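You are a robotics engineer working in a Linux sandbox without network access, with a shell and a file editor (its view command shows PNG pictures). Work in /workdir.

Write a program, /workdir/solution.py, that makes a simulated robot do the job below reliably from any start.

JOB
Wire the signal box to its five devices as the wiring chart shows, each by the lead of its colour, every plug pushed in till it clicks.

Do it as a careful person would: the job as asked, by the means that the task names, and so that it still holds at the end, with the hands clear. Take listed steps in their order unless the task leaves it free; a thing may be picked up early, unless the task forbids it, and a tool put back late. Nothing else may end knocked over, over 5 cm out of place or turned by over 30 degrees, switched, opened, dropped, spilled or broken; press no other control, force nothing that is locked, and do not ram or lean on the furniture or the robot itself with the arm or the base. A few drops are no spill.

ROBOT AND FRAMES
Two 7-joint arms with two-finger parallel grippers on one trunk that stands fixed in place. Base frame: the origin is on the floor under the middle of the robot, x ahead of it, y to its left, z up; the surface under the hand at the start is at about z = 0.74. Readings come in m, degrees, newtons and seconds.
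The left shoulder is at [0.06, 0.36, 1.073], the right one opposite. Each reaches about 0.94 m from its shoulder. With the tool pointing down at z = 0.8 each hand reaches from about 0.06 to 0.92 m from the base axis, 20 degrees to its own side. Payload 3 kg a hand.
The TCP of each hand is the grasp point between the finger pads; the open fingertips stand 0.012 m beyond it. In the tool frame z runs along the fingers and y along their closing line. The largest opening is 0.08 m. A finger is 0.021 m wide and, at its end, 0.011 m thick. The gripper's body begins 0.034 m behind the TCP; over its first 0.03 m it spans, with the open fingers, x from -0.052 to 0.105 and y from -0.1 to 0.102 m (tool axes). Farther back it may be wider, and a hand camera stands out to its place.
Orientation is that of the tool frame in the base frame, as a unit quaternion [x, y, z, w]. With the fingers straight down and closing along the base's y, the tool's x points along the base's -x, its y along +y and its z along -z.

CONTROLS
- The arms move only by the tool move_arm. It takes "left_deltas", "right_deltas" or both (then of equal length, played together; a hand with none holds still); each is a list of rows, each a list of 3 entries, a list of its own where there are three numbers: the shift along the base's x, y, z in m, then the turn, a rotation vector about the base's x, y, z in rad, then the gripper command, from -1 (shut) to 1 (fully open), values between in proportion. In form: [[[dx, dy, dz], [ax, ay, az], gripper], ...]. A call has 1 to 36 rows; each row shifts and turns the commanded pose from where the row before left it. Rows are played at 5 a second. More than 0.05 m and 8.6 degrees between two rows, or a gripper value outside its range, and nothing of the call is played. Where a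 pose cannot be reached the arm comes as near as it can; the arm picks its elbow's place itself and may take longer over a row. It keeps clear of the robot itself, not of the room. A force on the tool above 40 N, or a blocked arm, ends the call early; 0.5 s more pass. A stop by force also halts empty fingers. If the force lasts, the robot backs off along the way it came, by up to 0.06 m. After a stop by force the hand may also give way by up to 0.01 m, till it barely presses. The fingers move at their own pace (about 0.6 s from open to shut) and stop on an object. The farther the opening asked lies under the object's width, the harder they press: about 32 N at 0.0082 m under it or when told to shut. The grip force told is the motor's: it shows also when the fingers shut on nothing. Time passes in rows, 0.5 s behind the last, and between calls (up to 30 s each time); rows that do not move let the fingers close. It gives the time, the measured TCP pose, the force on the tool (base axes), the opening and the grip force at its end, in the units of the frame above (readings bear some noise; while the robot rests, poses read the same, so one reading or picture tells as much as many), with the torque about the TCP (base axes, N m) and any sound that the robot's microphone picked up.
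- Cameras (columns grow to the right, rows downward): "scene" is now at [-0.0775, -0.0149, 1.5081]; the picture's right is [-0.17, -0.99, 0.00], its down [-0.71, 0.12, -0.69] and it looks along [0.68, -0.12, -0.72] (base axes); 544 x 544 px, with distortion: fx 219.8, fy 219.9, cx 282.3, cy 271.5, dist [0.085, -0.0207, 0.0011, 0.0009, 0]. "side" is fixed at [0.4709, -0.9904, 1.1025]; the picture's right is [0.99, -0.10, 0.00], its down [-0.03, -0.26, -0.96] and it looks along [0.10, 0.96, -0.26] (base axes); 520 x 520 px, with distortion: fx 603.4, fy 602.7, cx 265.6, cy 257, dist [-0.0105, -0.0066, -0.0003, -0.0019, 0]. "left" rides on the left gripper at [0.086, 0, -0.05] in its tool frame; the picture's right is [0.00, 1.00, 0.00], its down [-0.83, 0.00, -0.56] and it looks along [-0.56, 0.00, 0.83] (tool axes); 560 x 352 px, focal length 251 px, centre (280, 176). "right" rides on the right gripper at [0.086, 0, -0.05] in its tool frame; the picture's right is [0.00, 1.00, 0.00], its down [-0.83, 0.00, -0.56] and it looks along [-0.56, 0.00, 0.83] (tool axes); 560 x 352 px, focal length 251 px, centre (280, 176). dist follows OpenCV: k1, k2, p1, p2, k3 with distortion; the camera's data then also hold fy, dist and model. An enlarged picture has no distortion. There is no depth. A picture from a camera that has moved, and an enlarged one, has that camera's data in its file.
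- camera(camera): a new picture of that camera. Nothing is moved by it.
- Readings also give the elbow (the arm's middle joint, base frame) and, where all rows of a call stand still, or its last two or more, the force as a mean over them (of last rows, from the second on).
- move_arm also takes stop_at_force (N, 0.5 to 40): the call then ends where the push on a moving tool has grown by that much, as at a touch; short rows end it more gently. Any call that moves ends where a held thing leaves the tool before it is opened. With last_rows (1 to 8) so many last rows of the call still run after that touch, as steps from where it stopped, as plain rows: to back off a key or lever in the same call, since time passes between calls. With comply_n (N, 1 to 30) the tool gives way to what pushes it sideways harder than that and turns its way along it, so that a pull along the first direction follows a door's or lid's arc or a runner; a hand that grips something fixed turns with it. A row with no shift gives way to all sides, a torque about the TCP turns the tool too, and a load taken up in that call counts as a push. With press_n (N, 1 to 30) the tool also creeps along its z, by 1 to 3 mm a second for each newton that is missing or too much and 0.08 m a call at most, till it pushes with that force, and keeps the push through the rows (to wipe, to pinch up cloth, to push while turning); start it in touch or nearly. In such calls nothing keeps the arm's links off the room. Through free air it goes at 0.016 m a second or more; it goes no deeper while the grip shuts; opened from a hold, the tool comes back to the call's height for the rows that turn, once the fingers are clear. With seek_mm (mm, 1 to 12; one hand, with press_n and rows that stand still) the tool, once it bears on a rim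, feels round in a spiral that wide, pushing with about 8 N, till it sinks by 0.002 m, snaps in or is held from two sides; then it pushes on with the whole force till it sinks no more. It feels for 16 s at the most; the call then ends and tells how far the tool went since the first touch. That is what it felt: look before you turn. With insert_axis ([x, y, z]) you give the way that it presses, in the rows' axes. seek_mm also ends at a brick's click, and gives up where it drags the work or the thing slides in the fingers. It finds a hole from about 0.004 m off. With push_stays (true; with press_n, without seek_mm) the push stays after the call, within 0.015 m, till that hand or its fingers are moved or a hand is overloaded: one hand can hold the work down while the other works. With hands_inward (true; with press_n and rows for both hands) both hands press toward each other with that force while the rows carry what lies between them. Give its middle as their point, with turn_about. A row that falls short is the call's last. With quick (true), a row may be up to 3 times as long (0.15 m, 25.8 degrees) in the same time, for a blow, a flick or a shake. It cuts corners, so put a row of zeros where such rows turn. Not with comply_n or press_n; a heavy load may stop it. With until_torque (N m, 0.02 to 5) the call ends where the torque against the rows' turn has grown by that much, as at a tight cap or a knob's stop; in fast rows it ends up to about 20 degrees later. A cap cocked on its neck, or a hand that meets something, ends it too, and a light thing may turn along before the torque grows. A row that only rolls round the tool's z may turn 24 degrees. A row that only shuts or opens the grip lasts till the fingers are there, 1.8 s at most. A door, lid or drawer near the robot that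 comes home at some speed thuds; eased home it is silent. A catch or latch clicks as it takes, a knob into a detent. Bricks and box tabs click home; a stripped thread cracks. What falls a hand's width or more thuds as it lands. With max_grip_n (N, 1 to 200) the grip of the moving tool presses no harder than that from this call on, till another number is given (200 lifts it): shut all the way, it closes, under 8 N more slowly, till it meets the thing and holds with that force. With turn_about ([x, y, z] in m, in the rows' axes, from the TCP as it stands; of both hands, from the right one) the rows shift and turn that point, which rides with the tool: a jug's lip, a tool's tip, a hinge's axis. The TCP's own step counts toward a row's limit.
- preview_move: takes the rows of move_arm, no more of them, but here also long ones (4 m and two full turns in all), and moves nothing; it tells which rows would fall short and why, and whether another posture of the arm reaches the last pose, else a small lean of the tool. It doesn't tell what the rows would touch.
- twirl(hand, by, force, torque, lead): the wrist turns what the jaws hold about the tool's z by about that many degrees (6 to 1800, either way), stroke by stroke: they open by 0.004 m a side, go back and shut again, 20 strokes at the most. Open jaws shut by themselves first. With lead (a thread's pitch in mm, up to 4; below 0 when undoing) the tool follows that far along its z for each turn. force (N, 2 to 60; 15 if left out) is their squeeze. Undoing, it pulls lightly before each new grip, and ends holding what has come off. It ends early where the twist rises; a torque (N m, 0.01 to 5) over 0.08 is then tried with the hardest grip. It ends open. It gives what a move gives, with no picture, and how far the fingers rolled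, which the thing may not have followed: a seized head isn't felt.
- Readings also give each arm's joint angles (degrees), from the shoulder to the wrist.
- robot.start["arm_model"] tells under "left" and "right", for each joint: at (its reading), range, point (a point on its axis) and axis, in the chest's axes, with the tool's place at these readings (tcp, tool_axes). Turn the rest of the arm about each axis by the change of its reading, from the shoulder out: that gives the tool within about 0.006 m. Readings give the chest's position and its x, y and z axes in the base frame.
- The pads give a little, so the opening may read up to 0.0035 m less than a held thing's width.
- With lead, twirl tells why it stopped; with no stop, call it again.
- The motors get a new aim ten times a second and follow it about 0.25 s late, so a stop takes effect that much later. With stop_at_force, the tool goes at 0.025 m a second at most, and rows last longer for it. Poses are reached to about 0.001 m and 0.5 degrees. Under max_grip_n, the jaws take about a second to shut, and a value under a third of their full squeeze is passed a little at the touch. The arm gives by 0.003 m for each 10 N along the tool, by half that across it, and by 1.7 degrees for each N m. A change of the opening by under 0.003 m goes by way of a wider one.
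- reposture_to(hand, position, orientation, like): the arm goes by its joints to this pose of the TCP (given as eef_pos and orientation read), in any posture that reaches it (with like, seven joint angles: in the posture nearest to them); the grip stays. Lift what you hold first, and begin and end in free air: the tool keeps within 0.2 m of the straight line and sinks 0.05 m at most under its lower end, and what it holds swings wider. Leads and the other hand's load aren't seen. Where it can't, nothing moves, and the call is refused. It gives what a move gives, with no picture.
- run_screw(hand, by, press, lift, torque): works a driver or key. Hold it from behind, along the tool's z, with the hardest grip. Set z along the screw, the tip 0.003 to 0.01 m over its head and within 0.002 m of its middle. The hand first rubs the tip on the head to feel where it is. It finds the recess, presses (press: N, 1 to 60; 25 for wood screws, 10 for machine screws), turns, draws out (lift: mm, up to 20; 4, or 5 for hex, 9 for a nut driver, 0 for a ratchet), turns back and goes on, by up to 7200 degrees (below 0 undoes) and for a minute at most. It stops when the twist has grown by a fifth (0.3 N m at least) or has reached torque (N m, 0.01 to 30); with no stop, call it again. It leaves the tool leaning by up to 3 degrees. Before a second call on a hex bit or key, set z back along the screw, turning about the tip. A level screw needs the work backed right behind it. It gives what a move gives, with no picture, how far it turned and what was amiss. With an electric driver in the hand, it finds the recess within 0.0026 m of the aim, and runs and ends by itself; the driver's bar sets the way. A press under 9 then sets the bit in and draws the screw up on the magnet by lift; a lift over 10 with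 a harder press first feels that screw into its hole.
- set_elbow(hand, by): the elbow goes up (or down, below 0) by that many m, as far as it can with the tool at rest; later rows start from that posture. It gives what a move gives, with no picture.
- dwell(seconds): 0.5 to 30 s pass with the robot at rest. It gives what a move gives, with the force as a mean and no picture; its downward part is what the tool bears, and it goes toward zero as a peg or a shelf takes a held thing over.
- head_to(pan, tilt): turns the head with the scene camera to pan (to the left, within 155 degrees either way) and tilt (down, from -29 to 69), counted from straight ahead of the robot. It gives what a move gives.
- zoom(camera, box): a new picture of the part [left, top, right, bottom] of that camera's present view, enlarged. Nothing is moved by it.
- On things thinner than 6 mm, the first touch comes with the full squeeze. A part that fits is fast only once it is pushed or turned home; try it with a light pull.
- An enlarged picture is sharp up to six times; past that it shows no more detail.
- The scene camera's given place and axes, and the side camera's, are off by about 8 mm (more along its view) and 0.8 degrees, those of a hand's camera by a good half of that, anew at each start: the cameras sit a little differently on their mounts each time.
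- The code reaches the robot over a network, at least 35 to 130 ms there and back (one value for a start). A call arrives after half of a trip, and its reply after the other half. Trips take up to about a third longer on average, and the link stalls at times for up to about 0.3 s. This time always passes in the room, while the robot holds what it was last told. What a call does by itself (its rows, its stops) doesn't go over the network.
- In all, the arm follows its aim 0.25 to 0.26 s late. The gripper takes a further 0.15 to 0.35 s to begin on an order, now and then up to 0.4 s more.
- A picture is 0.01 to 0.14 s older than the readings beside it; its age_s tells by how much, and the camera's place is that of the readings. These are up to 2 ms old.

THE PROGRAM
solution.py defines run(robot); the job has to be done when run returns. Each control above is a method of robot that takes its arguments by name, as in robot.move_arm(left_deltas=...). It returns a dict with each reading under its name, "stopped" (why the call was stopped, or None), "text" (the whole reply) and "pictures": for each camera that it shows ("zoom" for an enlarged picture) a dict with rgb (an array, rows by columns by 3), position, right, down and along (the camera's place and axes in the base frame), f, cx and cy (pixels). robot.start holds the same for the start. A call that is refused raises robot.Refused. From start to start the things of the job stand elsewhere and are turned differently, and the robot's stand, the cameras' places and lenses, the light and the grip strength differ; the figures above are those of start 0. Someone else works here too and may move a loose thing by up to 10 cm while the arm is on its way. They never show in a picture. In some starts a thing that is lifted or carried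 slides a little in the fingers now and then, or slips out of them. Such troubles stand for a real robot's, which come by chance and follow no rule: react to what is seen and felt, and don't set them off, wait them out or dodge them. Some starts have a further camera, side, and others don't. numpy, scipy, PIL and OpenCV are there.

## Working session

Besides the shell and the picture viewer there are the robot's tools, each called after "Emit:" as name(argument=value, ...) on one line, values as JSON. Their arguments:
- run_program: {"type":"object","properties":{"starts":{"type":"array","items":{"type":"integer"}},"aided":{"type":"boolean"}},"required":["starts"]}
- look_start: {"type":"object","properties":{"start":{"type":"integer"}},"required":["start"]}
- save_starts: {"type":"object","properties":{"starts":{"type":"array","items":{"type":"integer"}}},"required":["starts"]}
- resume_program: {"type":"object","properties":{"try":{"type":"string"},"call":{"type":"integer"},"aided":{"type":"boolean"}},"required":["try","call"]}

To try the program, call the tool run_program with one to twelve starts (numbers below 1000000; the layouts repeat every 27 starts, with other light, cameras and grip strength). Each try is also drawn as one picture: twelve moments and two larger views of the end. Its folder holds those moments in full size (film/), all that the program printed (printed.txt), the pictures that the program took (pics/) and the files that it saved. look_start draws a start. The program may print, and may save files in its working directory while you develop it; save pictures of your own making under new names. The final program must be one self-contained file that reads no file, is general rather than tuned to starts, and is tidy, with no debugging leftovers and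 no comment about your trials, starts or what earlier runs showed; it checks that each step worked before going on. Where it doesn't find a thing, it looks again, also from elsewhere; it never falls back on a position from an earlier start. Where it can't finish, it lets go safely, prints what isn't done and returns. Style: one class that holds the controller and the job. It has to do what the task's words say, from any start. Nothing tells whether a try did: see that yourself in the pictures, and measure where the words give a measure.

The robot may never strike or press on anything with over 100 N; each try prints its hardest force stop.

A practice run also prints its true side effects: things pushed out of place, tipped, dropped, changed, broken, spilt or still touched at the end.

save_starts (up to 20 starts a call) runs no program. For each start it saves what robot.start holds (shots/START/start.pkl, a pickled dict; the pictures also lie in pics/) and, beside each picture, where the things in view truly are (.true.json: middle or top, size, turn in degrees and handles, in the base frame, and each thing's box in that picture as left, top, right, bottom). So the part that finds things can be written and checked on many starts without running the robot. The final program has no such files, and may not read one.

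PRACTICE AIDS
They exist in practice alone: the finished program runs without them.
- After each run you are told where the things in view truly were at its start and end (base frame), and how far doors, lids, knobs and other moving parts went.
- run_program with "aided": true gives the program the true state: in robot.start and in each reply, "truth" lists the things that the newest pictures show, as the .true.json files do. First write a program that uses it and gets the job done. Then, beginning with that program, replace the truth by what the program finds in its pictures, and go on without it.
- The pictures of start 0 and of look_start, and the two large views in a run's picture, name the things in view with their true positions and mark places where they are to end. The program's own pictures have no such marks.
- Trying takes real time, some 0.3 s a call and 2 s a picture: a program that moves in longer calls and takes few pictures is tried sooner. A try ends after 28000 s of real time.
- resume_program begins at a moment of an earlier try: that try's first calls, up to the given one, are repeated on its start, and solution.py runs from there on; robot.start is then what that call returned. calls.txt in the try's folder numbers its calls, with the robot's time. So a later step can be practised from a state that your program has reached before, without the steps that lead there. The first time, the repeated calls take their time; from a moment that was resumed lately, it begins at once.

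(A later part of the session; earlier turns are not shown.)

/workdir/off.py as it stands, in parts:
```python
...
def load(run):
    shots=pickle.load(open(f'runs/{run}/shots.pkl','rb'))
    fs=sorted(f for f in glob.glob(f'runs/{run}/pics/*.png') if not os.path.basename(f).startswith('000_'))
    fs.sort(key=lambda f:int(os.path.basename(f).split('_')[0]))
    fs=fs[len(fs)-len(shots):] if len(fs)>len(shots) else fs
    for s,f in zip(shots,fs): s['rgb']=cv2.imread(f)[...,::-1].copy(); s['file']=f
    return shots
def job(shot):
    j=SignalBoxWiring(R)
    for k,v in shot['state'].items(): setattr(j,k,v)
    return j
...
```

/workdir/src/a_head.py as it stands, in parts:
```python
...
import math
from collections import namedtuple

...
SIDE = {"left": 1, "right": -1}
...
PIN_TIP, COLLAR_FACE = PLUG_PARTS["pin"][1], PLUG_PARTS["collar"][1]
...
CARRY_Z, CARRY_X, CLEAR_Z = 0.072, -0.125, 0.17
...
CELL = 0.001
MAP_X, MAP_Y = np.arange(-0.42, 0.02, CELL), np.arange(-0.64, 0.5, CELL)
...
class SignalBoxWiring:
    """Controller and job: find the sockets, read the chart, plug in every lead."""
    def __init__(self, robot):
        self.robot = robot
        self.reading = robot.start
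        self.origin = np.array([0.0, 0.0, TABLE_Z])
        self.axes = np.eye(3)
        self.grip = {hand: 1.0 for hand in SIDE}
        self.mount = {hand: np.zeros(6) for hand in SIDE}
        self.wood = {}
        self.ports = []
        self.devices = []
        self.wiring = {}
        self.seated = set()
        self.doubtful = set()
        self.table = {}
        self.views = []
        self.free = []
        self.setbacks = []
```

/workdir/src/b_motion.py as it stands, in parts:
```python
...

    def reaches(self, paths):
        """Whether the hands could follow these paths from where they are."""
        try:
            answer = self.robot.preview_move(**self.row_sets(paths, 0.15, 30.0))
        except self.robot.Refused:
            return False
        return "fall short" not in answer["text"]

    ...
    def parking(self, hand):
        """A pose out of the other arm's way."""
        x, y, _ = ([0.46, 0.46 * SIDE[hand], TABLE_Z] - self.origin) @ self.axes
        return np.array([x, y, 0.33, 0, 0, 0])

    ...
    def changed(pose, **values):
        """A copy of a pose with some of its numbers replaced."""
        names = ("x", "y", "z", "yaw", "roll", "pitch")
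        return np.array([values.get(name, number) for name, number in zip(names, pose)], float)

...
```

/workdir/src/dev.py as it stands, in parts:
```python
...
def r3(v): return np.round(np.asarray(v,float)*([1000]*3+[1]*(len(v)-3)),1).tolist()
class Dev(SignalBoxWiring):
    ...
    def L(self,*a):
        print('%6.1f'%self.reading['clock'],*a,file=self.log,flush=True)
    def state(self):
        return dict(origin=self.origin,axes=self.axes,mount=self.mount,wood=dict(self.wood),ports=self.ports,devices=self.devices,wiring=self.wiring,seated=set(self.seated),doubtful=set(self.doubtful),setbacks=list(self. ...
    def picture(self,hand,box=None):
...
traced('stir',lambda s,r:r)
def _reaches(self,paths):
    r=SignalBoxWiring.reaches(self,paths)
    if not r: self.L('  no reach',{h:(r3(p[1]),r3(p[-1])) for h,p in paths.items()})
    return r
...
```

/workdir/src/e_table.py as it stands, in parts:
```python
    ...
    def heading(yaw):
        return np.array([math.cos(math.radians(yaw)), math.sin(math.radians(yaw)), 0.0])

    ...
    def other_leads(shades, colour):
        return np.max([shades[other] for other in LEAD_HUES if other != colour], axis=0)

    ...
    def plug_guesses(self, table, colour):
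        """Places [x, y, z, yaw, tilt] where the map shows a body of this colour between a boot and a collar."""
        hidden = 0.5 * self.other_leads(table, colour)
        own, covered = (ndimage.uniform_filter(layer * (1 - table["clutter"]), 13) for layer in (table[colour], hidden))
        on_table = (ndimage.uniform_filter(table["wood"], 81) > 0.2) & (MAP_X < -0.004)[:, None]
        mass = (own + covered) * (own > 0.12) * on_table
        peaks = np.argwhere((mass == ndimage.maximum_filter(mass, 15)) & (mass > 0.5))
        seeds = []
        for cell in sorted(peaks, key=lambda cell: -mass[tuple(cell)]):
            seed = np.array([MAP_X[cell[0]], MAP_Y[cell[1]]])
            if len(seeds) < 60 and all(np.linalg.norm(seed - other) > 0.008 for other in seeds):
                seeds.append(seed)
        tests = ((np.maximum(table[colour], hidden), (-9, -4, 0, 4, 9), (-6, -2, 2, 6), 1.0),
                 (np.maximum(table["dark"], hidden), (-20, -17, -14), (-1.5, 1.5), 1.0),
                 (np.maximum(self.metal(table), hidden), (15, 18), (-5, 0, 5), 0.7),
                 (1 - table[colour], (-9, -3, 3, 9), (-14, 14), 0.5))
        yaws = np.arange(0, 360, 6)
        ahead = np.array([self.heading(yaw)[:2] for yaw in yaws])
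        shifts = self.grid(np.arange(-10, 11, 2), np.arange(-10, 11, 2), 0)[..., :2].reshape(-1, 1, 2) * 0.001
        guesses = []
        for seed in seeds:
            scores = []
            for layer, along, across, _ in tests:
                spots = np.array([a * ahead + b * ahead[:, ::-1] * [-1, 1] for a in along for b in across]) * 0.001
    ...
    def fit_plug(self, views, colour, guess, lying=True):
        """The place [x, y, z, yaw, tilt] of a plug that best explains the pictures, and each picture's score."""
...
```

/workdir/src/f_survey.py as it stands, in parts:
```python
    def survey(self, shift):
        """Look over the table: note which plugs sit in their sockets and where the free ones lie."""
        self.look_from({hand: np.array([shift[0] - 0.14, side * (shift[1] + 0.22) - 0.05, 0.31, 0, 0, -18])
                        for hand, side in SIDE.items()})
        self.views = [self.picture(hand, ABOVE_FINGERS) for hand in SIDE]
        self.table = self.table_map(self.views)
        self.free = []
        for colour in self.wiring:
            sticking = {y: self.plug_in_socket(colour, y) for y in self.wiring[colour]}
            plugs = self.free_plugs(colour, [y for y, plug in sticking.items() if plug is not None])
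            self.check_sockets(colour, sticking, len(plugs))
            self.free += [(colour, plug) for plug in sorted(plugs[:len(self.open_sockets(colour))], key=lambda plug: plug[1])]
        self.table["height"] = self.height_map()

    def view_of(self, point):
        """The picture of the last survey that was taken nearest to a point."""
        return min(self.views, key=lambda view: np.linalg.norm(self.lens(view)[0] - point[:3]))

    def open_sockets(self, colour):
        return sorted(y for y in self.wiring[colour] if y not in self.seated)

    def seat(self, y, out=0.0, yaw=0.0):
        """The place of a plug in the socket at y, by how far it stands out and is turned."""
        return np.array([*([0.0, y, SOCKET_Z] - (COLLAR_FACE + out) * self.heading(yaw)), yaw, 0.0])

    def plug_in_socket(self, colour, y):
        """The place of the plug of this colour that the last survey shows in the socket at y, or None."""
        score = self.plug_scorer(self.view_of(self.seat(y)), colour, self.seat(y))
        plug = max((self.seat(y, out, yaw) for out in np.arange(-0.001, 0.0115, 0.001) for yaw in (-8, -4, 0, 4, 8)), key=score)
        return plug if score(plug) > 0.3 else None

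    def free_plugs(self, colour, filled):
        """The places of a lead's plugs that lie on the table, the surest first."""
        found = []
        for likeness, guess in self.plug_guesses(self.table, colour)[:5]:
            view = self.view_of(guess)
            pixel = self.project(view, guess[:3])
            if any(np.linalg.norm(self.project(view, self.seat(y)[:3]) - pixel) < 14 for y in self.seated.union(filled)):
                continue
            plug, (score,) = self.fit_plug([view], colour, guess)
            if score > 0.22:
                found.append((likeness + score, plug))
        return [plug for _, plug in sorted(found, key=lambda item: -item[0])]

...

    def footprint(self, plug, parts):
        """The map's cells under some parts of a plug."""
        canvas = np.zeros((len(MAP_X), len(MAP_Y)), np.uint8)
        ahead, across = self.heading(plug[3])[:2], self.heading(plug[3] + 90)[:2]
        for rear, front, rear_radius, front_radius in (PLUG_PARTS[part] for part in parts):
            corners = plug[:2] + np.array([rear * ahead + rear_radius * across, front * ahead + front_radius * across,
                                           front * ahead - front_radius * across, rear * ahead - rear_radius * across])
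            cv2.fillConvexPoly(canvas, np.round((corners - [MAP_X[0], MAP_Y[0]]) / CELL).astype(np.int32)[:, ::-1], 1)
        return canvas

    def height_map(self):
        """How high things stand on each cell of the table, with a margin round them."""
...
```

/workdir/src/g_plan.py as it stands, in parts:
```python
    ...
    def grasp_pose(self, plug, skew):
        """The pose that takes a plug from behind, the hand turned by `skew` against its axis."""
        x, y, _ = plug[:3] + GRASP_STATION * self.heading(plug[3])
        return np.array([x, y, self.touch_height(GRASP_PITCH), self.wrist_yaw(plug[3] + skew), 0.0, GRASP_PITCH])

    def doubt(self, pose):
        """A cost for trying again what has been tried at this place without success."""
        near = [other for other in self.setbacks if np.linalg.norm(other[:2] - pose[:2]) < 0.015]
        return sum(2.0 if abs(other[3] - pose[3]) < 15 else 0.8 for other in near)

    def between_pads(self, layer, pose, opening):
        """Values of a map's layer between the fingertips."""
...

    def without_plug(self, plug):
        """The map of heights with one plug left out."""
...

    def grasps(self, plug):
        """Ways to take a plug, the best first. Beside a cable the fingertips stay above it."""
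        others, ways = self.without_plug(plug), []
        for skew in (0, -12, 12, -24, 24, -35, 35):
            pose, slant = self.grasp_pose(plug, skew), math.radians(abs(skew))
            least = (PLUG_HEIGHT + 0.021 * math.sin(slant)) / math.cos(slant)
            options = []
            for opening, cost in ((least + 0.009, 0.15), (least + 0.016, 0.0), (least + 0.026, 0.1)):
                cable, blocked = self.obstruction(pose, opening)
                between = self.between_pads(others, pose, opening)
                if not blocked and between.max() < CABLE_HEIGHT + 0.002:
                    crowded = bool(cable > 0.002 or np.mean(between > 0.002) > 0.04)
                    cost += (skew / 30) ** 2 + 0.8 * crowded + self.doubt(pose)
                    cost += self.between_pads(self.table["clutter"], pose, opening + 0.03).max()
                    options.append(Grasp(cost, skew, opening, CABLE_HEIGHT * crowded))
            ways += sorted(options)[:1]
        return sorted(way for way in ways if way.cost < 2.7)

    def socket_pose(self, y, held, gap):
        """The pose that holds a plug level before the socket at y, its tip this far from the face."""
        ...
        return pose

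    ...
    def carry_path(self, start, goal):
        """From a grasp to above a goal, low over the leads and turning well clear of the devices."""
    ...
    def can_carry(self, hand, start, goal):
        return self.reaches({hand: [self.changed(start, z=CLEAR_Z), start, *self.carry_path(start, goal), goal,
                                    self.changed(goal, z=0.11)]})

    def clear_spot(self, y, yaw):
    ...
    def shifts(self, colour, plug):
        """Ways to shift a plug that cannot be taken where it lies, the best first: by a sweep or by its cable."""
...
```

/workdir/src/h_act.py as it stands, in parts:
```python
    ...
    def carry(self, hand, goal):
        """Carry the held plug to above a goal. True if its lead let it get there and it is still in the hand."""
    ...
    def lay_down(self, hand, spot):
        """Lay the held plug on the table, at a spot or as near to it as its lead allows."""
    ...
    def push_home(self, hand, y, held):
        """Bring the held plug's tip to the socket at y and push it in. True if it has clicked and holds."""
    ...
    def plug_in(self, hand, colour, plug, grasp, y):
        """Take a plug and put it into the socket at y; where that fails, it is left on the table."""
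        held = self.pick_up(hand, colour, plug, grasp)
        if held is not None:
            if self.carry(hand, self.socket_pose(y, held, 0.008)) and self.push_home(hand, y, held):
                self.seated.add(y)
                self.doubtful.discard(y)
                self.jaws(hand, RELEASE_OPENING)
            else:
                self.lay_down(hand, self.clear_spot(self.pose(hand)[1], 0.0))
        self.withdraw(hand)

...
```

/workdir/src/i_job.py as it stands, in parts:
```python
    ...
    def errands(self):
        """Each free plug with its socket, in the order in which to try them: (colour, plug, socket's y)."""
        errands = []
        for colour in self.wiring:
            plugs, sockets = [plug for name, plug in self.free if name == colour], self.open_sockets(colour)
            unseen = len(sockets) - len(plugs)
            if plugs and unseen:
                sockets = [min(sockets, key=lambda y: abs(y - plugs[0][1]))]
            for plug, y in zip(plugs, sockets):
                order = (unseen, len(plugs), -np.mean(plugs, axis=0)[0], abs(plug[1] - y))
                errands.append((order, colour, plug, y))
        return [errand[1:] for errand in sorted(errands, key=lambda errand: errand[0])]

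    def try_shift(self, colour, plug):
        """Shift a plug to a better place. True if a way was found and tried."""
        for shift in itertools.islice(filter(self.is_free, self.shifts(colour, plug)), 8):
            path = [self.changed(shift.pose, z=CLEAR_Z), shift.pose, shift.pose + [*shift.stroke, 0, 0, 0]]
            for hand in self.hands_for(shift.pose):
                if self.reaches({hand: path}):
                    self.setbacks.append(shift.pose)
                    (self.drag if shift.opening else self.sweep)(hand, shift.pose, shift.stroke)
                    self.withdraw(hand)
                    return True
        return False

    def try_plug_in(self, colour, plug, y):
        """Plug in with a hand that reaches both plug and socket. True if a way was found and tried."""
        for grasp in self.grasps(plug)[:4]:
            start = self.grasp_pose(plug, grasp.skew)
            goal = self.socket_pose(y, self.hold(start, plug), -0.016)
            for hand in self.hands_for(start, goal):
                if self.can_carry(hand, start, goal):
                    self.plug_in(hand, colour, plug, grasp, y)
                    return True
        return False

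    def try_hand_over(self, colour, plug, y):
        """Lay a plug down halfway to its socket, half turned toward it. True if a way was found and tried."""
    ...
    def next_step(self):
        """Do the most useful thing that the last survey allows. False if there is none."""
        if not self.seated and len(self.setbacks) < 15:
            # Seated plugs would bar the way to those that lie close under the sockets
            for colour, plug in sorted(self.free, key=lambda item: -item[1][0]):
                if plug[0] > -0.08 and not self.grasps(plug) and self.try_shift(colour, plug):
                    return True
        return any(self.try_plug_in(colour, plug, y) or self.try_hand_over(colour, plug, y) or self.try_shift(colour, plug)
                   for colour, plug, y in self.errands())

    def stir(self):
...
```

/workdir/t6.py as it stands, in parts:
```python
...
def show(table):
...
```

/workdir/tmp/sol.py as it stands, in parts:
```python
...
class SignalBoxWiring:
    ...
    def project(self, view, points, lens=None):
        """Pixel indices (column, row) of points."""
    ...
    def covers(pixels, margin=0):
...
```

View /workdir/tmp/a.png

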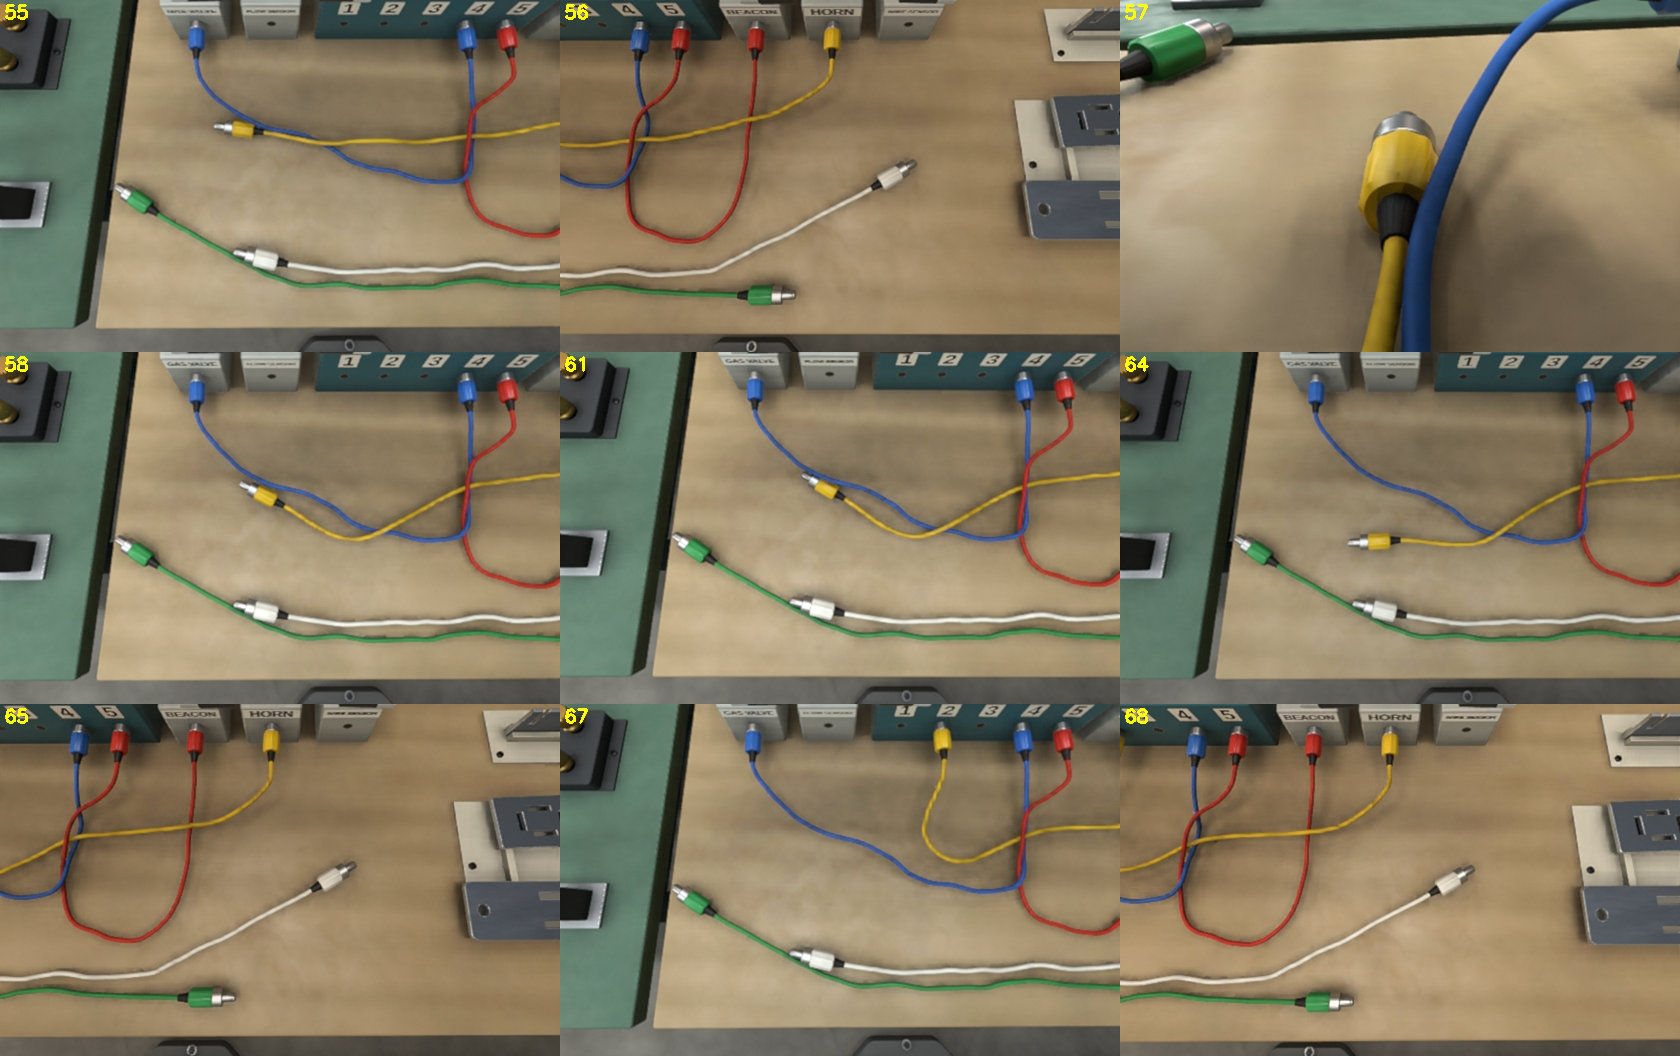

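```bash
cd /workdir
python3 - <<'E'
def sub(f,a,b):
    s=open('src/'+f).read(); assert s.count(a)==1,(f,a,s.count(a)); open('src/'+f,'w').write(s.replace(a,b))
sub('a_head.py','from collections import namedtuple','from collections import Counter, namedtuple')
sub('a_head.py','''        self.setbacks = []
''','''        self.setbacks = []
        self.attempts = Counter()
''')
sub('b_motion.py','''    def reaches(self, paths):
        """Whether the hands could follow these paths from where they are."""
        try:''','''    def reaches(self, hand, path):
        """Whether a hand could follow a path from where it is, the other one getting out of its way."""
        paths = {other: path if other == hand else [self.parking(other)] for other in SIDE}
        try:''')
sub('e_table.py','''                 (1 - table[colour], (-9, -3, 3, 9), (-14, 14), 0.5))''','''                 (1 - table[colour], (-9, -3, 3, 9), (-14, 14), 0.5),
                 (ndimage.maximum_filter(np.maximum(table[colour], hidden), 7), (-29, -34, -39), (0,), 0.2))''')
sub('e_table.py','''shows a body of this colour between a boot and a collar."""''','''shows a cable, boot, body and collar in a row, with their likeness."""''')
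sub('e_table.py','''"""Places [x, y, z, yaw, tilt] where the map''','''"""Places [x, y, z, yaw, tilt] where the map''')
s=open('src/f_survey.py').read()
a=s.index('        self.free = []'); b=s.index('        self.table["height"]')
s=s[:a]+'''        sticking = {y: self.plug_in_socket(colour, y) for colour, sockets in self.wiring.items() for y in sockets
                    if self.covers(self.project(self.view_of(self.seat(y)), self.seat(y)[:3]), margin=12)}
        found = self.lying_plugs(self.seated.union(y for y, plug in sticking.items() if plug is not None))
        self.free = []
        for colour in self.wiring:
            own = [(score, plug) for name, score, plug in found if name == colour]
            self.check_sockets(colour, sticking, sum(score > 0.3 for score, _ in own))
            plugs = [plug for _, plug in own[:len(self.open_sockets(colour))]]
            self.free += [(colour, plug) for plug in sorted(plugs, key=lambda plug: plug[1])]
'''+s[b:]
a=s.index('    def free_plugs('); b=s.index('    def footprint(')
s=s[:a]+'''    def lying_plugs(self, filled):
        """The plugs on the table, apart from those in the filled sockets, the surest first: (colour, score, place)."""
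        candidates, found = [], []
        for colour in self.wiring:
            for likeness, guess in self.plug_guesses(self.table, colour)[:5]:
                view = self.view_of(guess)
                pixel = self.project(view, guess[:3])
                if all(np.linalg.norm(self.project(view, self.seat(y)[:3]) - pixel) > 14 for y in filled):
                    plug, (score,) = self.fit_plug([view], colour, guess)
                    candidates.append((likeness + score, colour, score, plug))
        for _, colour, score, plug in sorted(candidates, key=lambda candidate: -candidate[0]):
            if score > -0.16 and plug[0] < -0.004 and all(np.linalg.norm(plug[:2] - other[:2]) > 0.012 for _, _, other in found):
                found.append((colour, score, plug))
        return found

    def check_sockets(self, colour, sticking, lying):
        """Correct the record of a lead's sockets where both their look and the number of plugs on the table speak against it."""
        for y in sticking.keys() & self.wiring[colour]:
            plug, expected = sticking[y], len(self.open_sockets(colour))
            if y in self.seated and plug is None and lying > expected:
                self.seated.remove(y)
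            elif y not in self.seated and plug is not None and lying < expected:
                self.seated.add(y)
                self.doubtful.add(y)
            elif plug is None or plug[0] < -COLLAR_FACE - 0.0035:
                self.doubtful |= self.seated & {y}

'''+s[b:]
s=s.replace('''        self.table["height"] = self.height_map()
''','''        self.table["height"], self.table["hanging"] = self.height_map(), self.hanging_map()
''')
s+='''
    def hanging_map(self):
        """Where cables are so near to their seated plugs that they do not yet lie on the table."""
        hanging = np.zeros((len(MAP_X), len(MAP_Y)), np.float32)
        for colour, sockets in self.wiring.items():
            for y in self.seated.intersection(sockets):
                hanging = np.maximum(hanging, self.table[colour] * (np.hypot(MAP_X[:, None], MAP_Y - y) < 0.17))
        return ndimage.minimum_filter(hanging, 2)

'''
open('src/f_survey.py','w').write(s)
sub('g_plan.py','''    def grasps(self, plug):
        """Ways to take a plug, the best first. Beside a cable the fingertips stay above it."""
        others, ways = self.without_plug(plug), []
''','''    def grasps(self, colour, plug, attempts=0):
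        """Ways to take a plug, the best first; the more attempts have failed, the poorer the ways that count.

        Beside a cable on the table the fingertips stay above it; one that hangs there or lies on the plug would be caught.
        """
        others, ways = self.without_plug(plug), []
        covered = self.other_leads(self.table, colour)[self.footprint(plug, ("body",)) > 0].mean() > 0.12
''')
sub('g_plan.py','''                    cost += (skew / 30) ** 2 + 0.8 * crowded + self.doubt(pose)
''','''                    caught = covered or self.between_pads(self.table["hanging"], pose, opening + 0.006).max() > 0.6
                    cost += (skew / 30) ** 2 + 0.8 * crowded + 2.8 * caught + self.doubt(pose)
''')
sub('g_plan.py','if way.cost < 2.7)','if way.cost < 2.7 + 0.3 * attempts)')
sub('g_plan.py','''        return self.reaches({hand: [self.changed(start, z=CLEAR_Z), start, *self.carry_path(start, goal), goal,
                                    self.changed(goal, z=0.11)]})
''','''        path = [self.changed(start, z=CLEAR_Z), start, *self.carry_path(start, goal), goal, self.changed(goal, z=0.11)]
        return self.reaches(hand, path)
''')
sub('h_act.py','''        if held is not None:
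            if self.carry(hand, self.socket_pose(y, held, 0.008)) and self.push_home(hand, y, held):
''','''        if held is not None:
            start = self.pose(hand)
            if not self.carry(hand, self.socket_pose(y, held, 0.008)):
                self.setbacks.append(start)
                self.lay_down(hand, start)
            elif self.push_home(hand, y, held):
''')
sub('i_job.py','order = (unseen, len(plugs),','order = (self.attempts[y] // 4, unseen, len(plugs),')
sub('i_job.py','self.reaches({hand: path})','self.reaches(hand, path)')
s=open('src/i_job.py').read()
s=s.replace('self.grasps(plug)[:4]','self.grasps(colour, plug, self.attempts[y])[:4]').replace('not self.grasps(plug)','not self.grasps(colour, plug)')
s=s.replace('''        return any(self.try_plug_in(colour, plug, y) or self.try_hand_over(colour, plug, y) or self.try_shift(colour, plug)
                   for colour, plug, y in self.errands())
''','''        for colour, plug, y in self.errands():
            tried = self.try_plug_in(colour, plug, y) or self.try_hand_over(colour, plug, y) or self.try_shift(colour, plug)
            self.attempts[y] += 1
            if tried:
                return True
        return False
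''')
open('src/i_job.py','w').write(s)
sub('dev.py','''def _reaches(self,paths):
    r=SignalBoxWiring.reaches(self,paths)
    if not r: self.L('  no reach',{h:(r3(p[1]),r3(p[-1])) for h,p in paths.items()})''','''def _reaches(self,h,p):
    r=SignalBoxWiring.reaches(self,h,p)
    if not r: self.L('  no reach',h,r3(p[1]),r3(p[-1]))''')
sub('dev.py','setbacks=list(self.setbacks))','setbacks=list(self.setbacks),attempts=Counter(self.attempts))')
E
cat > t7.py <<'E'
from off import *
from mont import mont
from t6 import show
import sys,time
def offline(S,k):
    j=job(S[k]); j.seated=set(j.seated); it=iter(S[k:k+2])
    j.look_from=lambda g:None; j.picture=lambda h,b:next(it); j.survey((0,0))
    return j
def px(p): return (int((MAP_Y[-1]-p[1])/CELL),int((MAP_X[-1]-p[0])/CELL))
def draw(j):
    im=show(j.table); cl=j.table['clutter'][::-1,::-1]>0.5; im[cl]=im[cl]//3
    for c,p in j.free:
        g=j.grasps(c,p)
        if g:
            pose=j.grasp_pose(p,g[0][1]); a=j.heading(pose[3]+90)
            for s in (1,-1): cv2.line(im,px(pose[:3]+s*a*g[0][2]/2),px(pose[:3]+s*a*(g[0][2]/2+.014)),(0,140,255) if g[0][3] else (255,255,0),3)
        else:
            cv2.circle(im,px(p),20,(0,0,255),1)
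            for r in itertools.islice(filter(j.is_free,j.shifts(c,p)),1):
                cv2.circle(im,px(r.pose),6,(0,255,255),-1 if r.opening else 2); cv2.arrowedLine(im,px(r.pose),px(r.pose[:3]+r.stroke),(0,255,255),2)
    return im
E
cat > t11.py <<'E'
from t7 import *
def one(run):
    S=load(run); out=[]
    for i,s in enumerate(S):
        if 'survey' not in s['who'] or s['hand']!='left': continue
        before=set(s['state']['seated']); s['state']['doubtful']=set(); sc={}
        old=SignalBoxWiring.lying_plugs
        def lp(j,f):
            r=old(j,f); sc.update({id(p):v for _,v,p in r}); return r
        SignalBoxWiring.lying_plugs=lp; j=offline(S,i); SignalBoxWiring.lying_plugs=old
        t=('MISS ' if len(j.seated)+len(j.free)!=10 else '')+(' CH%s'%np.round(list(j.seated^before),2) if j.seated!=before else '')+(' D%s'%np.round(list(j.doubtful),2) if j.doubtful else '')
        t+=' '.join('%s(%d,%d,%d)%.2f'%(c[0],p[0]*1000,p[1]*1000,p[3],sc[id(p)]) for c,p in j.free if sc[id(p)]<0.25)
        if t: out.append('#%d %s'%(i,t))
    return run+' '+'; '.join(out)
if __name__=='__main__':
    from multiprocessing import Pool
    for o in Pool(2).imap(one,sys.argv[1:]): print(o)
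E
sh b.sh && time python3 t11.py 017_start47 017_start29 017_start30 017_start53 017_start50 010_start26
```

```text
017_start47 #51 y(-168,165,66)0.14; #54 y(-168,165,66)0.14; #57 y(-167,166,66)0.14; #60 y(-167,166,66)0.15; #63 y(-178,170,69)0.14; #65 y(-178,170,68)0.21; #67 y(-178,169,70)0.14; #69 y(-178,170,69)0.12
017_start29 #29 b(-138,-199,279)0.20; #35 b(-158,-195,305)0.05; #38 b(-157,-195,300)-0.12; #41 b(-157,-196,300)-0.11; #44 b(-154,-191,302)-0.12; #47 b(-154,-191,303)-0.15; #50 b(-154,-191,303)-0.14; #52 b(-155,-192,306)0.03; #54 MISS ; #56 b(-156,-191,307)-0.02; #58 b(-148,-183,322)-0.06; #60 MISS ; #63  CH[0.05] D[0.05]b(-148,-183,321)-0.05; #65 MISS ; #67 b(-147,-183,324)0.08; #69 b(-150,-181,321)-0.07; #71 b(-158,-158,333)0.19; #73 MISS ; #75 b(-158,-157,334)0.24
017_start30 #30 y(-144,196,52)0.16; #33 y(-144,196,52)0.15; #36 y(-143,198,49)0.12; #39 y(-143,198,51)0.11; #42 y(-143,198,49)0.12; #45 y(-143,198,49)0.11; #48 y(-144,201,46)0.05; #50 y(-143,199,45)0.06; #52 y(-79,-80,309)0.18; #55 y(-79,-80,310)0.16; #57 y(-79,-80,309)0.14; #59 y(-79,-80,309)0.22
017_start53 #33 y(-111,259,51)0.24; #39 y(-106,257,36)0.24; #41 y(-107,256,36)0.15
017_start50 
010_start26 #37 b(-107,-13,6)0.08; #41  CH[-0.17] D[-0.17]; #45  CH[-0.17] D[-0.17]; #47  CH[-0.17] D[-0.17]; #53 w(-13,-176,1)0.06; #57 w(-13,-176,1)0.05; #59 MISS 
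real	6m37.934s
user	11m14.182s
sys	0m8.309s
```

```bash
cd /workdir && ls && cat b.sh mk.py && wc -l src/*.py
```

```text
__pycache__
an.sh
b.sh
ba0.py
bak
devlib.py
e1.py
e2.py
lg.sh
mk.py
mont.py
off.py
pics
pv.py
rect0.py
res.py
runs
shots
solution.py
src
start0
t1.py
t10.py
t11.py
t12.py
t13.py
t2.py
t3.py
t4.py
t5.py
t6.py
t7.py
t8.py
t9.py
tmp
v.py
x1.py
x2.py
x3.py
python3 mk.py src/[a-z]_*.py src/dev.py ${1:-e1.py} && python3 -m py_compile solution.py
import sys
open('solution.py','w').write(''.join(open(f).read()+'\n' for f in sys.argv[1:]))
  118 src/a_head.py
  144 src/b_motion.py
   68 src/c_camera.py
  233 src/d_fixture.py
   63 src/dev.py
  172 src/e_table.py
   95 src/f_survey.py
  198 src/g_plan.py
  150 src/h_act.py
  127 src/i_job.py
 1368 total
```

```bash
cd /workdir && mkdir -p bak/src_018pre && cp src/*.py bak/src_018pre/ && cat src/a_head.py src/b_motion.py src/c_camera.py
```

```text
"""Wire the signal box to its five devices as the wiring chart shows.

Lengths are in metres. A pose is [x, y, z, yaw, roll, pitch] of a TCP in the
bench frame: origin on the table under the box's middle port, x into the socket
face, y to the left, z up. Angles are in degrees; at zero the fingers point
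down and close along y, and pitch leans them forward.
"""
import contextlib
import functools
import itertools
import math
from collections import Counter, namedtuple

import cv2
import numpy as np
from scipy import ndimage, optimize
from scipy.spatial.transform import Rotation

SIDE = {"left": 1, "right": -1}
TABLE_Z = 0.74

# Robot
TOOL_DOWN = np.diag([-1.0, 1.0, -1.0])
FULL_OPENING = 0.08
LENS_PLACE = np.array([0.086, 0.0, -0.05])
LENS_AXES = np.array([[0.0, 1.0, 0.0], [-0.8276, 0.0, -0.5613], [-0.5613, 0.0, 0.8276]]).T
LENS_F, PICTURE_W, PICTURE_H = 251.1, 560, 352
ABOVE_FINGERS = [75, 0, 485, 258]
WRIST_STOP = 119.0
# Elbow in and upper arm leaning forward: from here the shoulder's joints do not wind up
POSTURE = [85.0, 25.0, -90.0, 120.0, 20.0, 75.0, 0.0]
# Boxes in the tool frame as (x, y, z) ranges; a finger's y counts from its pad
FINGER_BOXES = (((-0.0105, 0.0105), (0.0, 0.014), (-0.02, 0.012)), ((-0.0105, 0.0105), (0.0, 0.026), (-0.034, -0.02)))
HAND_BOXES = (
    ((-0.019, 0.019), (-0.105, 0.105), (-0.045, -0.034)),
    ((-0.03, 0.03), (-0.105, 0.105), (-0.092, -0.045)),
    ((-0.052, -0.03), (-0.016, 0.016), (-0.085, -0.045)),
    ((0.073, 0.092), (-0.012, 0.012), (-0.062, -0.049)),
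    ((0.02, 0.111), (-0.012, 0.012), (-0.08, -0.071)),
)

# Fixture
SOCKET_Z = 0.04
SOCKET_RADIUS = 0.0047
BOX_WIDTH, BOX_HEIGHT = 0.24, 0.086
DEVICE_WIDTH, DEVICE_HEIGHT = 0.062, 0.076
LABEL_Z = (0.058, 0.072)
DEVICE_TOP, TOP_SET_BACK = 0.145, 0.008

# Plug: (rear end, front end, rear radius, front radius) of each part, along the axis from the middle of its body
PLUG_PARTS = {
    "cable": (-0.033, -0.0235, 0.0026, 0.0026),
    "boot": (-0.0235, -0.012, 0.0032, 0.0054),
    "body": (-0.012, 0.012, 0.009, 0.009),
    "collar": (0.012, 0.021, 0.0086, 0.0086),
    "pin": (0.021, 0.0335, 0.0044, 0.0044),
}
PLUG_Z = 0.0085
PIN_TIP, COLLAR_FACE = PLUG_PARTS["pin"][1], PLUG_PARTS["collar"][1]
CABLE_HEIGHT, PLUG_HEIGHT = 0.005, 0.018

# Handling
GRASP_PITCH = 25.0
GRASP_STATION = -0.0035
PINCH_OPENING, RELEASE_OPENING = 0.018, 0.028
HELD_WIDTH = (0.0125, 0.0175)
CARRY_Z, CARRY_X, CLEAR_Z = 0.072, -0.125, 0.17
# A latch lets go at about 10 N, so nothing may pull that hard
TOUCH_FORCE, PUSH_FORCE, PULL_FORCE, DRAG_FORCE = 4.0, 20.0, 3.0, 7.0
MOST_STEPS = 60
# Shifts (forward, outward) of the places from which the table is looked at
LOOKOUTS = ((0.0, 0.0), (-0.07, 0.08), (0.04, -0.08), (-0.12, -0.02))

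# Map of the table
CELL = 0.001
MAP_X, MAP_Y = np.arange(-0.42, 0.02, CELL), np.arange(-0.64, 0.5, CELL)

# Hues as (log red/green, log blue/green), counted from the hue of the table's wood
LEAD_HUES = {
    "red": (0.83, 0.18),
    "yellow": (0.04, -0.88),
    "green": (-0.87, -0.22),
    "blue": (-0.58, 0.77),
    "white": (-0.14, 0.23),
}
BOX_HUE = (-0.73, 0.36)


Grasp = namedtuple("Grasp", "cost skew opening tips")
Shift = namedtuple("Shift", "cost pose opening stroke")


class CannotFinish(Exception):
    """Something that the job needs cannot be found or done."""


class SignalBoxWiring:
    """Controller and job: find the sockets, read the chart, plug in every lead."""

    def __init__(self, robot):
        self.robot = robot
        self.reading = robot.start
        self.origin = np.array([0.0, 0.0, TABLE_Z])
        self.axes = np.eye(3)
        self.grip = {hand: 1.0 for hand in SIDE}
        self.mount = {hand: np.zeros(6) for hand in SIDE}
        self.wood = {}
        self.ports = []
        self.devices = []
        self.wiring = {}
        self.seated = set()
        self.doubtful = set()
        self.table = {}
        self.views = []
        self.free = []
        self.setbacks = []
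        self.attempts = Counter()

    # ------------------------------------------------------------------ motion

    @staticmethod
    def attitude(pose):
        """The tool's axes at a pose, as columns."""
        turn = Rotation.from_euler("ZXY", [pose[3], pose[4], -pose[5]], degrees=True)
        return turn.as_matrix() @ TOOL_DOWN

    def pose(self, hand):
        place = (np.array(self.reading[hand + "_eef_pos"]) - self.origin) @ self.axes
        tool = self.axes.T @ Rotation.from_quat(self.reading[hand + "_orientation"]).as_matrix()
        yaw, roll, pitch = Rotation.from_matrix(tool @ TOOL_DOWN).as_euler("ZXY", degrees=True)
        return np.array([*place, self.wrist_yaw(yaw), roll, -pitch])

    @staticmethod
    def wrist_yaw(yaw):
        """The same heading, counted so that turning to it does not cross the wrist's stop."""
        return (yaw + 135.0) % 360.0 - 135.0

    def force(self, hand):
        return np.array(self.reading[hand + "_wrist_force"]) @ self.axes

    def opening(self, hand):
        return self.reading[hand + "_gripper_width"]

    def rows(self, hand, path, step, turn):
        """Rows that lead a hand from where it is through the poses of a path."""
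        rows, here = [], self.pose(hand)
        for goal in path:
            change = np.asarray(goal, float) - here
            count = math.ceil(max(np.linalg.norm(change[:3]) / step, np.linalg.norm(change[3:]) / turn, 1))
            for _ in range(count):
                there = here + change / count
                spin = Rotation.from_matrix(self.attitude(there) @ self.attitude(here).T).as_rotvec()
                rows.append([(self.axes @ change[:3] / count).tolist(), (self.axes @ spin).tolist(), self.grip[hand]])
                here = there
        return rows

    def still(self, hand, count):
        return [[[0.0, 0.0, 0.0], [0.0, 0.0, 0.0], self.grip[hand]]] * count

    def row_sets(self, paths, step, turn, rest=0):
        sets = {hand: self.rows(hand, path, step, turn) for hand, path in paths.items()}
        length = max(map(len, sets.values())) + rest
        return {hand + "_deltas": rows + self.still(hand, length - len(rows)) for hand, rows in sets.items()}

    def move(self, paths, step=0.04, turn=7.5, rest=0, **options):
        """Play the hands' paths together. True if nothing stopped them and they arrived."""
        sets = self.row_sets(paths, step, turn, rest)
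        for first in range(0, max(map(len, sets.values())), 36):
            self.reading = self.robot.move_arm(**{key: rows[first:first + 36] for key, rows in sets.items()}, **options)
            if self.reading["stopped"]:
                return False
        misses = [self.pose(hand) - path[-1] for hand, path in paths.items()]
        return all(np.linalg.norm(miss[:3]) < 0.006 and np.linalg.norm(miss[3:]) < 3.0 for miss in misses)

    def reaches(self, hand, path):
        """Whether a hand could follow a path from where it is, the other one getting out of its way."""
        paths = {other: path if other == hand else [self.parking(other)] for other in SIDE}
        try:
            answer = self.robot.preview_move(**self.row_sets(paths, 0.15, 30.0))
        except self.robot.Refused:
            return False
        return "fall short" not in answer["text"]

    def set_opening(self, hand, width):
        self.grip[hand] = 2.0 * width / FULL_OPENING - 1.0

    def play(self, hand, rows, **options):
        self.reading = self.robot.move_arm(**{hand + "_deltas": rows}, **options)

    def jaws(self, hand, width):
        self.set_opening(hand, width)
        self.play(hand, self.still(hand, 1))

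    def parking(self, hand):
        """A pose out of the other arm's way."""
        x, y, _ = ([0.46, 0.46 * SIDE[hand], TABLE_Z] - self.origin) @ self.axes
        return np.array([x, y, 0.33, 0, 0, 0])

    def travel(self, goals):
        """Bring hands to poses in free air; a hand without a goal gets out of the way. True if they arrived."""
        goals = {hand: goals[hand] if hand in goals else self.parking(hand) for hand in SIDE}
        for attempt in range(3):
            away = {hand: [goal] for hand, goal in goals.items() if not self.is_at(hand, goal)}
            if not away:
                return True
            if attempt == 2:
                for hand in away:
                    self.reposture(hand, goals[hand])
            else:
                self.move(away, rest=2)
        return all(self.is_at(hand, goal) for hand, goal in goals.items())

    def look_from(self, goals):
        """Bring both hands to poses high over the table, their arms in the working posture."""
        self.travel(goals)
        for hand, goal in goals.items():
            swing, lean = self.reading[hand + "_joint angles"][:2]
            if lean < 5 or not 20 < swing < 130:
                self.reposture(hand, goal)

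    def is_at(self, hand, goal):
        miss = self.pose(hand) - goal
        return np.linalg.norm(miss[:3]) < 0.003 and np.linalg.norm(miss[3:]) < 2.0

    def reposture(self, hand, goal):
        """Go to a pose by the joints, in the working posture; where that is refused, the arm stays."""
        try:
            self.reading = self.robot.reposture_to(
                hand=hand, position=(self.origin + self.axes @ goal[:3]).tolist(),
                orientation=Rotation.from_matrix(self.axes @ self.attitude(goal)).as_quat().tolist(), like=POSTURE)
        except self.robot.Refused:
            pass

    @staticmethod
    def changed(pose, **values):
        """A copy of a pose with some of its numbers replaced."""
        names = ("x", "y", "z", "yaw", "roll", "pitch")
        return np.array([values.get(name, number) for name, number in zip(names, pose)], float)

    def feel(self, hand, *path, step=0.004):
        """Go slowly through some poses, but no farther than to a touch. True if the hand touched something."""
        self.move({hand: path}, step=step, stop_at_force=TOUCH_FORCE)
        return bool(self.reading["stopped"])

    def draw(self, hand, *path):
        """Go through some poses unless something holds the hand back, which puts the seated plugs in doubt."""
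        self.move({hand: path}, step=0.02, stop_at_force=DRAG_FORCE)
        if self.reading["stopped"]:
            self.doubtful |= self.seated
        return not self.reading["stopped"]

    def nudge(self, hand, shift):
        """Shift a hand's aim a little and let the force settle."""
        self.play(hand, [[(self.axes @ shift).tolist(), [0.0, 0.0, 0.0], self.grip[hand]]] + self.still(hand, 2))

    def withdraw(self, hand):
        """Lift a hand straight up and then away from the sockets."""
        here = self.pose(hand)
        self.draw(hand, self.changed(here, z=max(here[2], 0.09)))
        self.move({hand: [self.changed(here, z=max(here[2], 0.11)),
                          self.changed(here, x=min(here[0], CARRY_X), z=max(here[2], CLEAR_Z))]})

    # ---------------------------------------------------------------- pictures

    def picture(self, hand, box=None):
        reply = self.robot.zoom(camera=hand, box=box) if box else self.robot.camera(camera=hand)
        return dict(reply["pictures"]["zoom" if box else hand], hand=hand)

    def picture_of(self, hand, target, radius):
        """An enlarged picture that shows a ball of this radius round a point."""
        pose = self.pose(hand)
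        seen = ((np.asarray(target) - pose[:3]) @ self.attitude(pose) - LENS_PLACE - LENS_AXES @ self.mount[hand][:3]) @ LENS_AXES
        size = np.array([PICTURE_W, PICTURE_H])
        half = size / 2 * np.clip(LENS_F * radius / seen[2] / (PICTURE_H / 2), 1 / 6, 0.95)
        middle = np.clip(size / 2 + LENS_F * seen[:2] / seen[2], half, size - half)
        return self.picture(hand, [int(round(edge)) for edge in (*(middle - half), *(middle + half))])

    def viewpoint(self, target, distance, angles):
        """The pose from which the hand's camera sees a target clear of the fingers."""
        tool = self.attitude([0, 0, 0, *angles])
        sight = tool @ LENS_AXES @ [0.0, -0.14, 0.99]
        return np.array([*(np.asarray(target) - distance * sight - tool @ LENS_PLACE), *angles])

    def lens(self, view, mount=None):
        """Place and axes of a picture's camera in the bench frame, its mounting error taken out."""
        mount = self.mount[view["hand"]] if mount is None else mount
        axes = np.array([view["right"], view["down"], view["along"]]).T
        place = (view["position"] + axes @ mount[:3] - self.origin) @ self.axes
        return place, self.axes.T @ axes @ cv2.Rodrigues(mount[3:])[0]

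    def project(self, view, points, lens=None):
        """Pixel indices (column, row) of points."""
        place, axes = lens or self.lens(view)
        seen = (np.asarray(points) - place) @ axes
        return view["f"] * seen[..., :2] / np.maximum(seen[..., 2:], 1e-3) + [view["cx"] - 0.5, view["cy"] - 0.5]

    def unwarp(self, view, points):
        """The picture sampled at a grid of points, and which of them it covers."""
        pixels = self.project(view, points).astype(np.float32)
        return cv2.remap(view["rgb"], pixels, None, cv2.INTER_CUBIC, borderMode=cv2.BORDER_REPLICATE), self.covers(pixels)

    @staticmethod
    def covers(pixels, margin=0):
        return np.all((pixels >= margin) & (pixels <= np.array([PICTURE_W, PICTURE_H]) - 1 - margin), axis=-1)

    @staticmethod
    def grid(xs, ys, zs):
        """Points of an axis-aligned plane; one of the three is a single value."""
        return np.stack(np.meshgrid(xs, ys, zs, indexing="ij"), axis=-1).squeeze()

    def learn_wood(self, view):
        """Note the table's colour as this camera shows it; all hues are counted from it."""
        hue, saturation, value = cv2.split(cv2.cvtColor(view["rgb"], cv2.COLOR_RGB2HSV))
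        wooden = (hue > 4) & (hue < 34) & (saturation > 30) & (saturation < 160) & (value > 60)
        if wooden.mean() < 0.05:
            raise CannotFinish("the table is not in sight")
        self.wood[view["hand"]] = np.median(view["rgb"][wooden], axis=0)

    def hues(self, rgb, hand):
        """Hue (two numbers) and brightness of each pixel, both relative to the table."""
        level = np.log((cv2.GaussianBlur(rgb.astype(np.float32), (0, 0), 0.7) + 4) / (self.wood[hand] + 4))
        return level[..., [0, 2]] - level[..., [1]], np.exp(level.max(axis=-1))

    @staticmethod
    def likeness(hues, hue):
        """From 0 to 1: how much each pixel has this hue rather than the table's or another."""
        hue = np.array(hue) / np.dot(hue, hue)
        along, across = hues @ hue, np.abs(hues @ [-hue[1], hue[0]])
        return np.clip((along - 0.3) / 0.25, 0, 1) * np.clip((0.5 - across / np.maximum(along, 0.3)) / 0.2, 0, 1)
```

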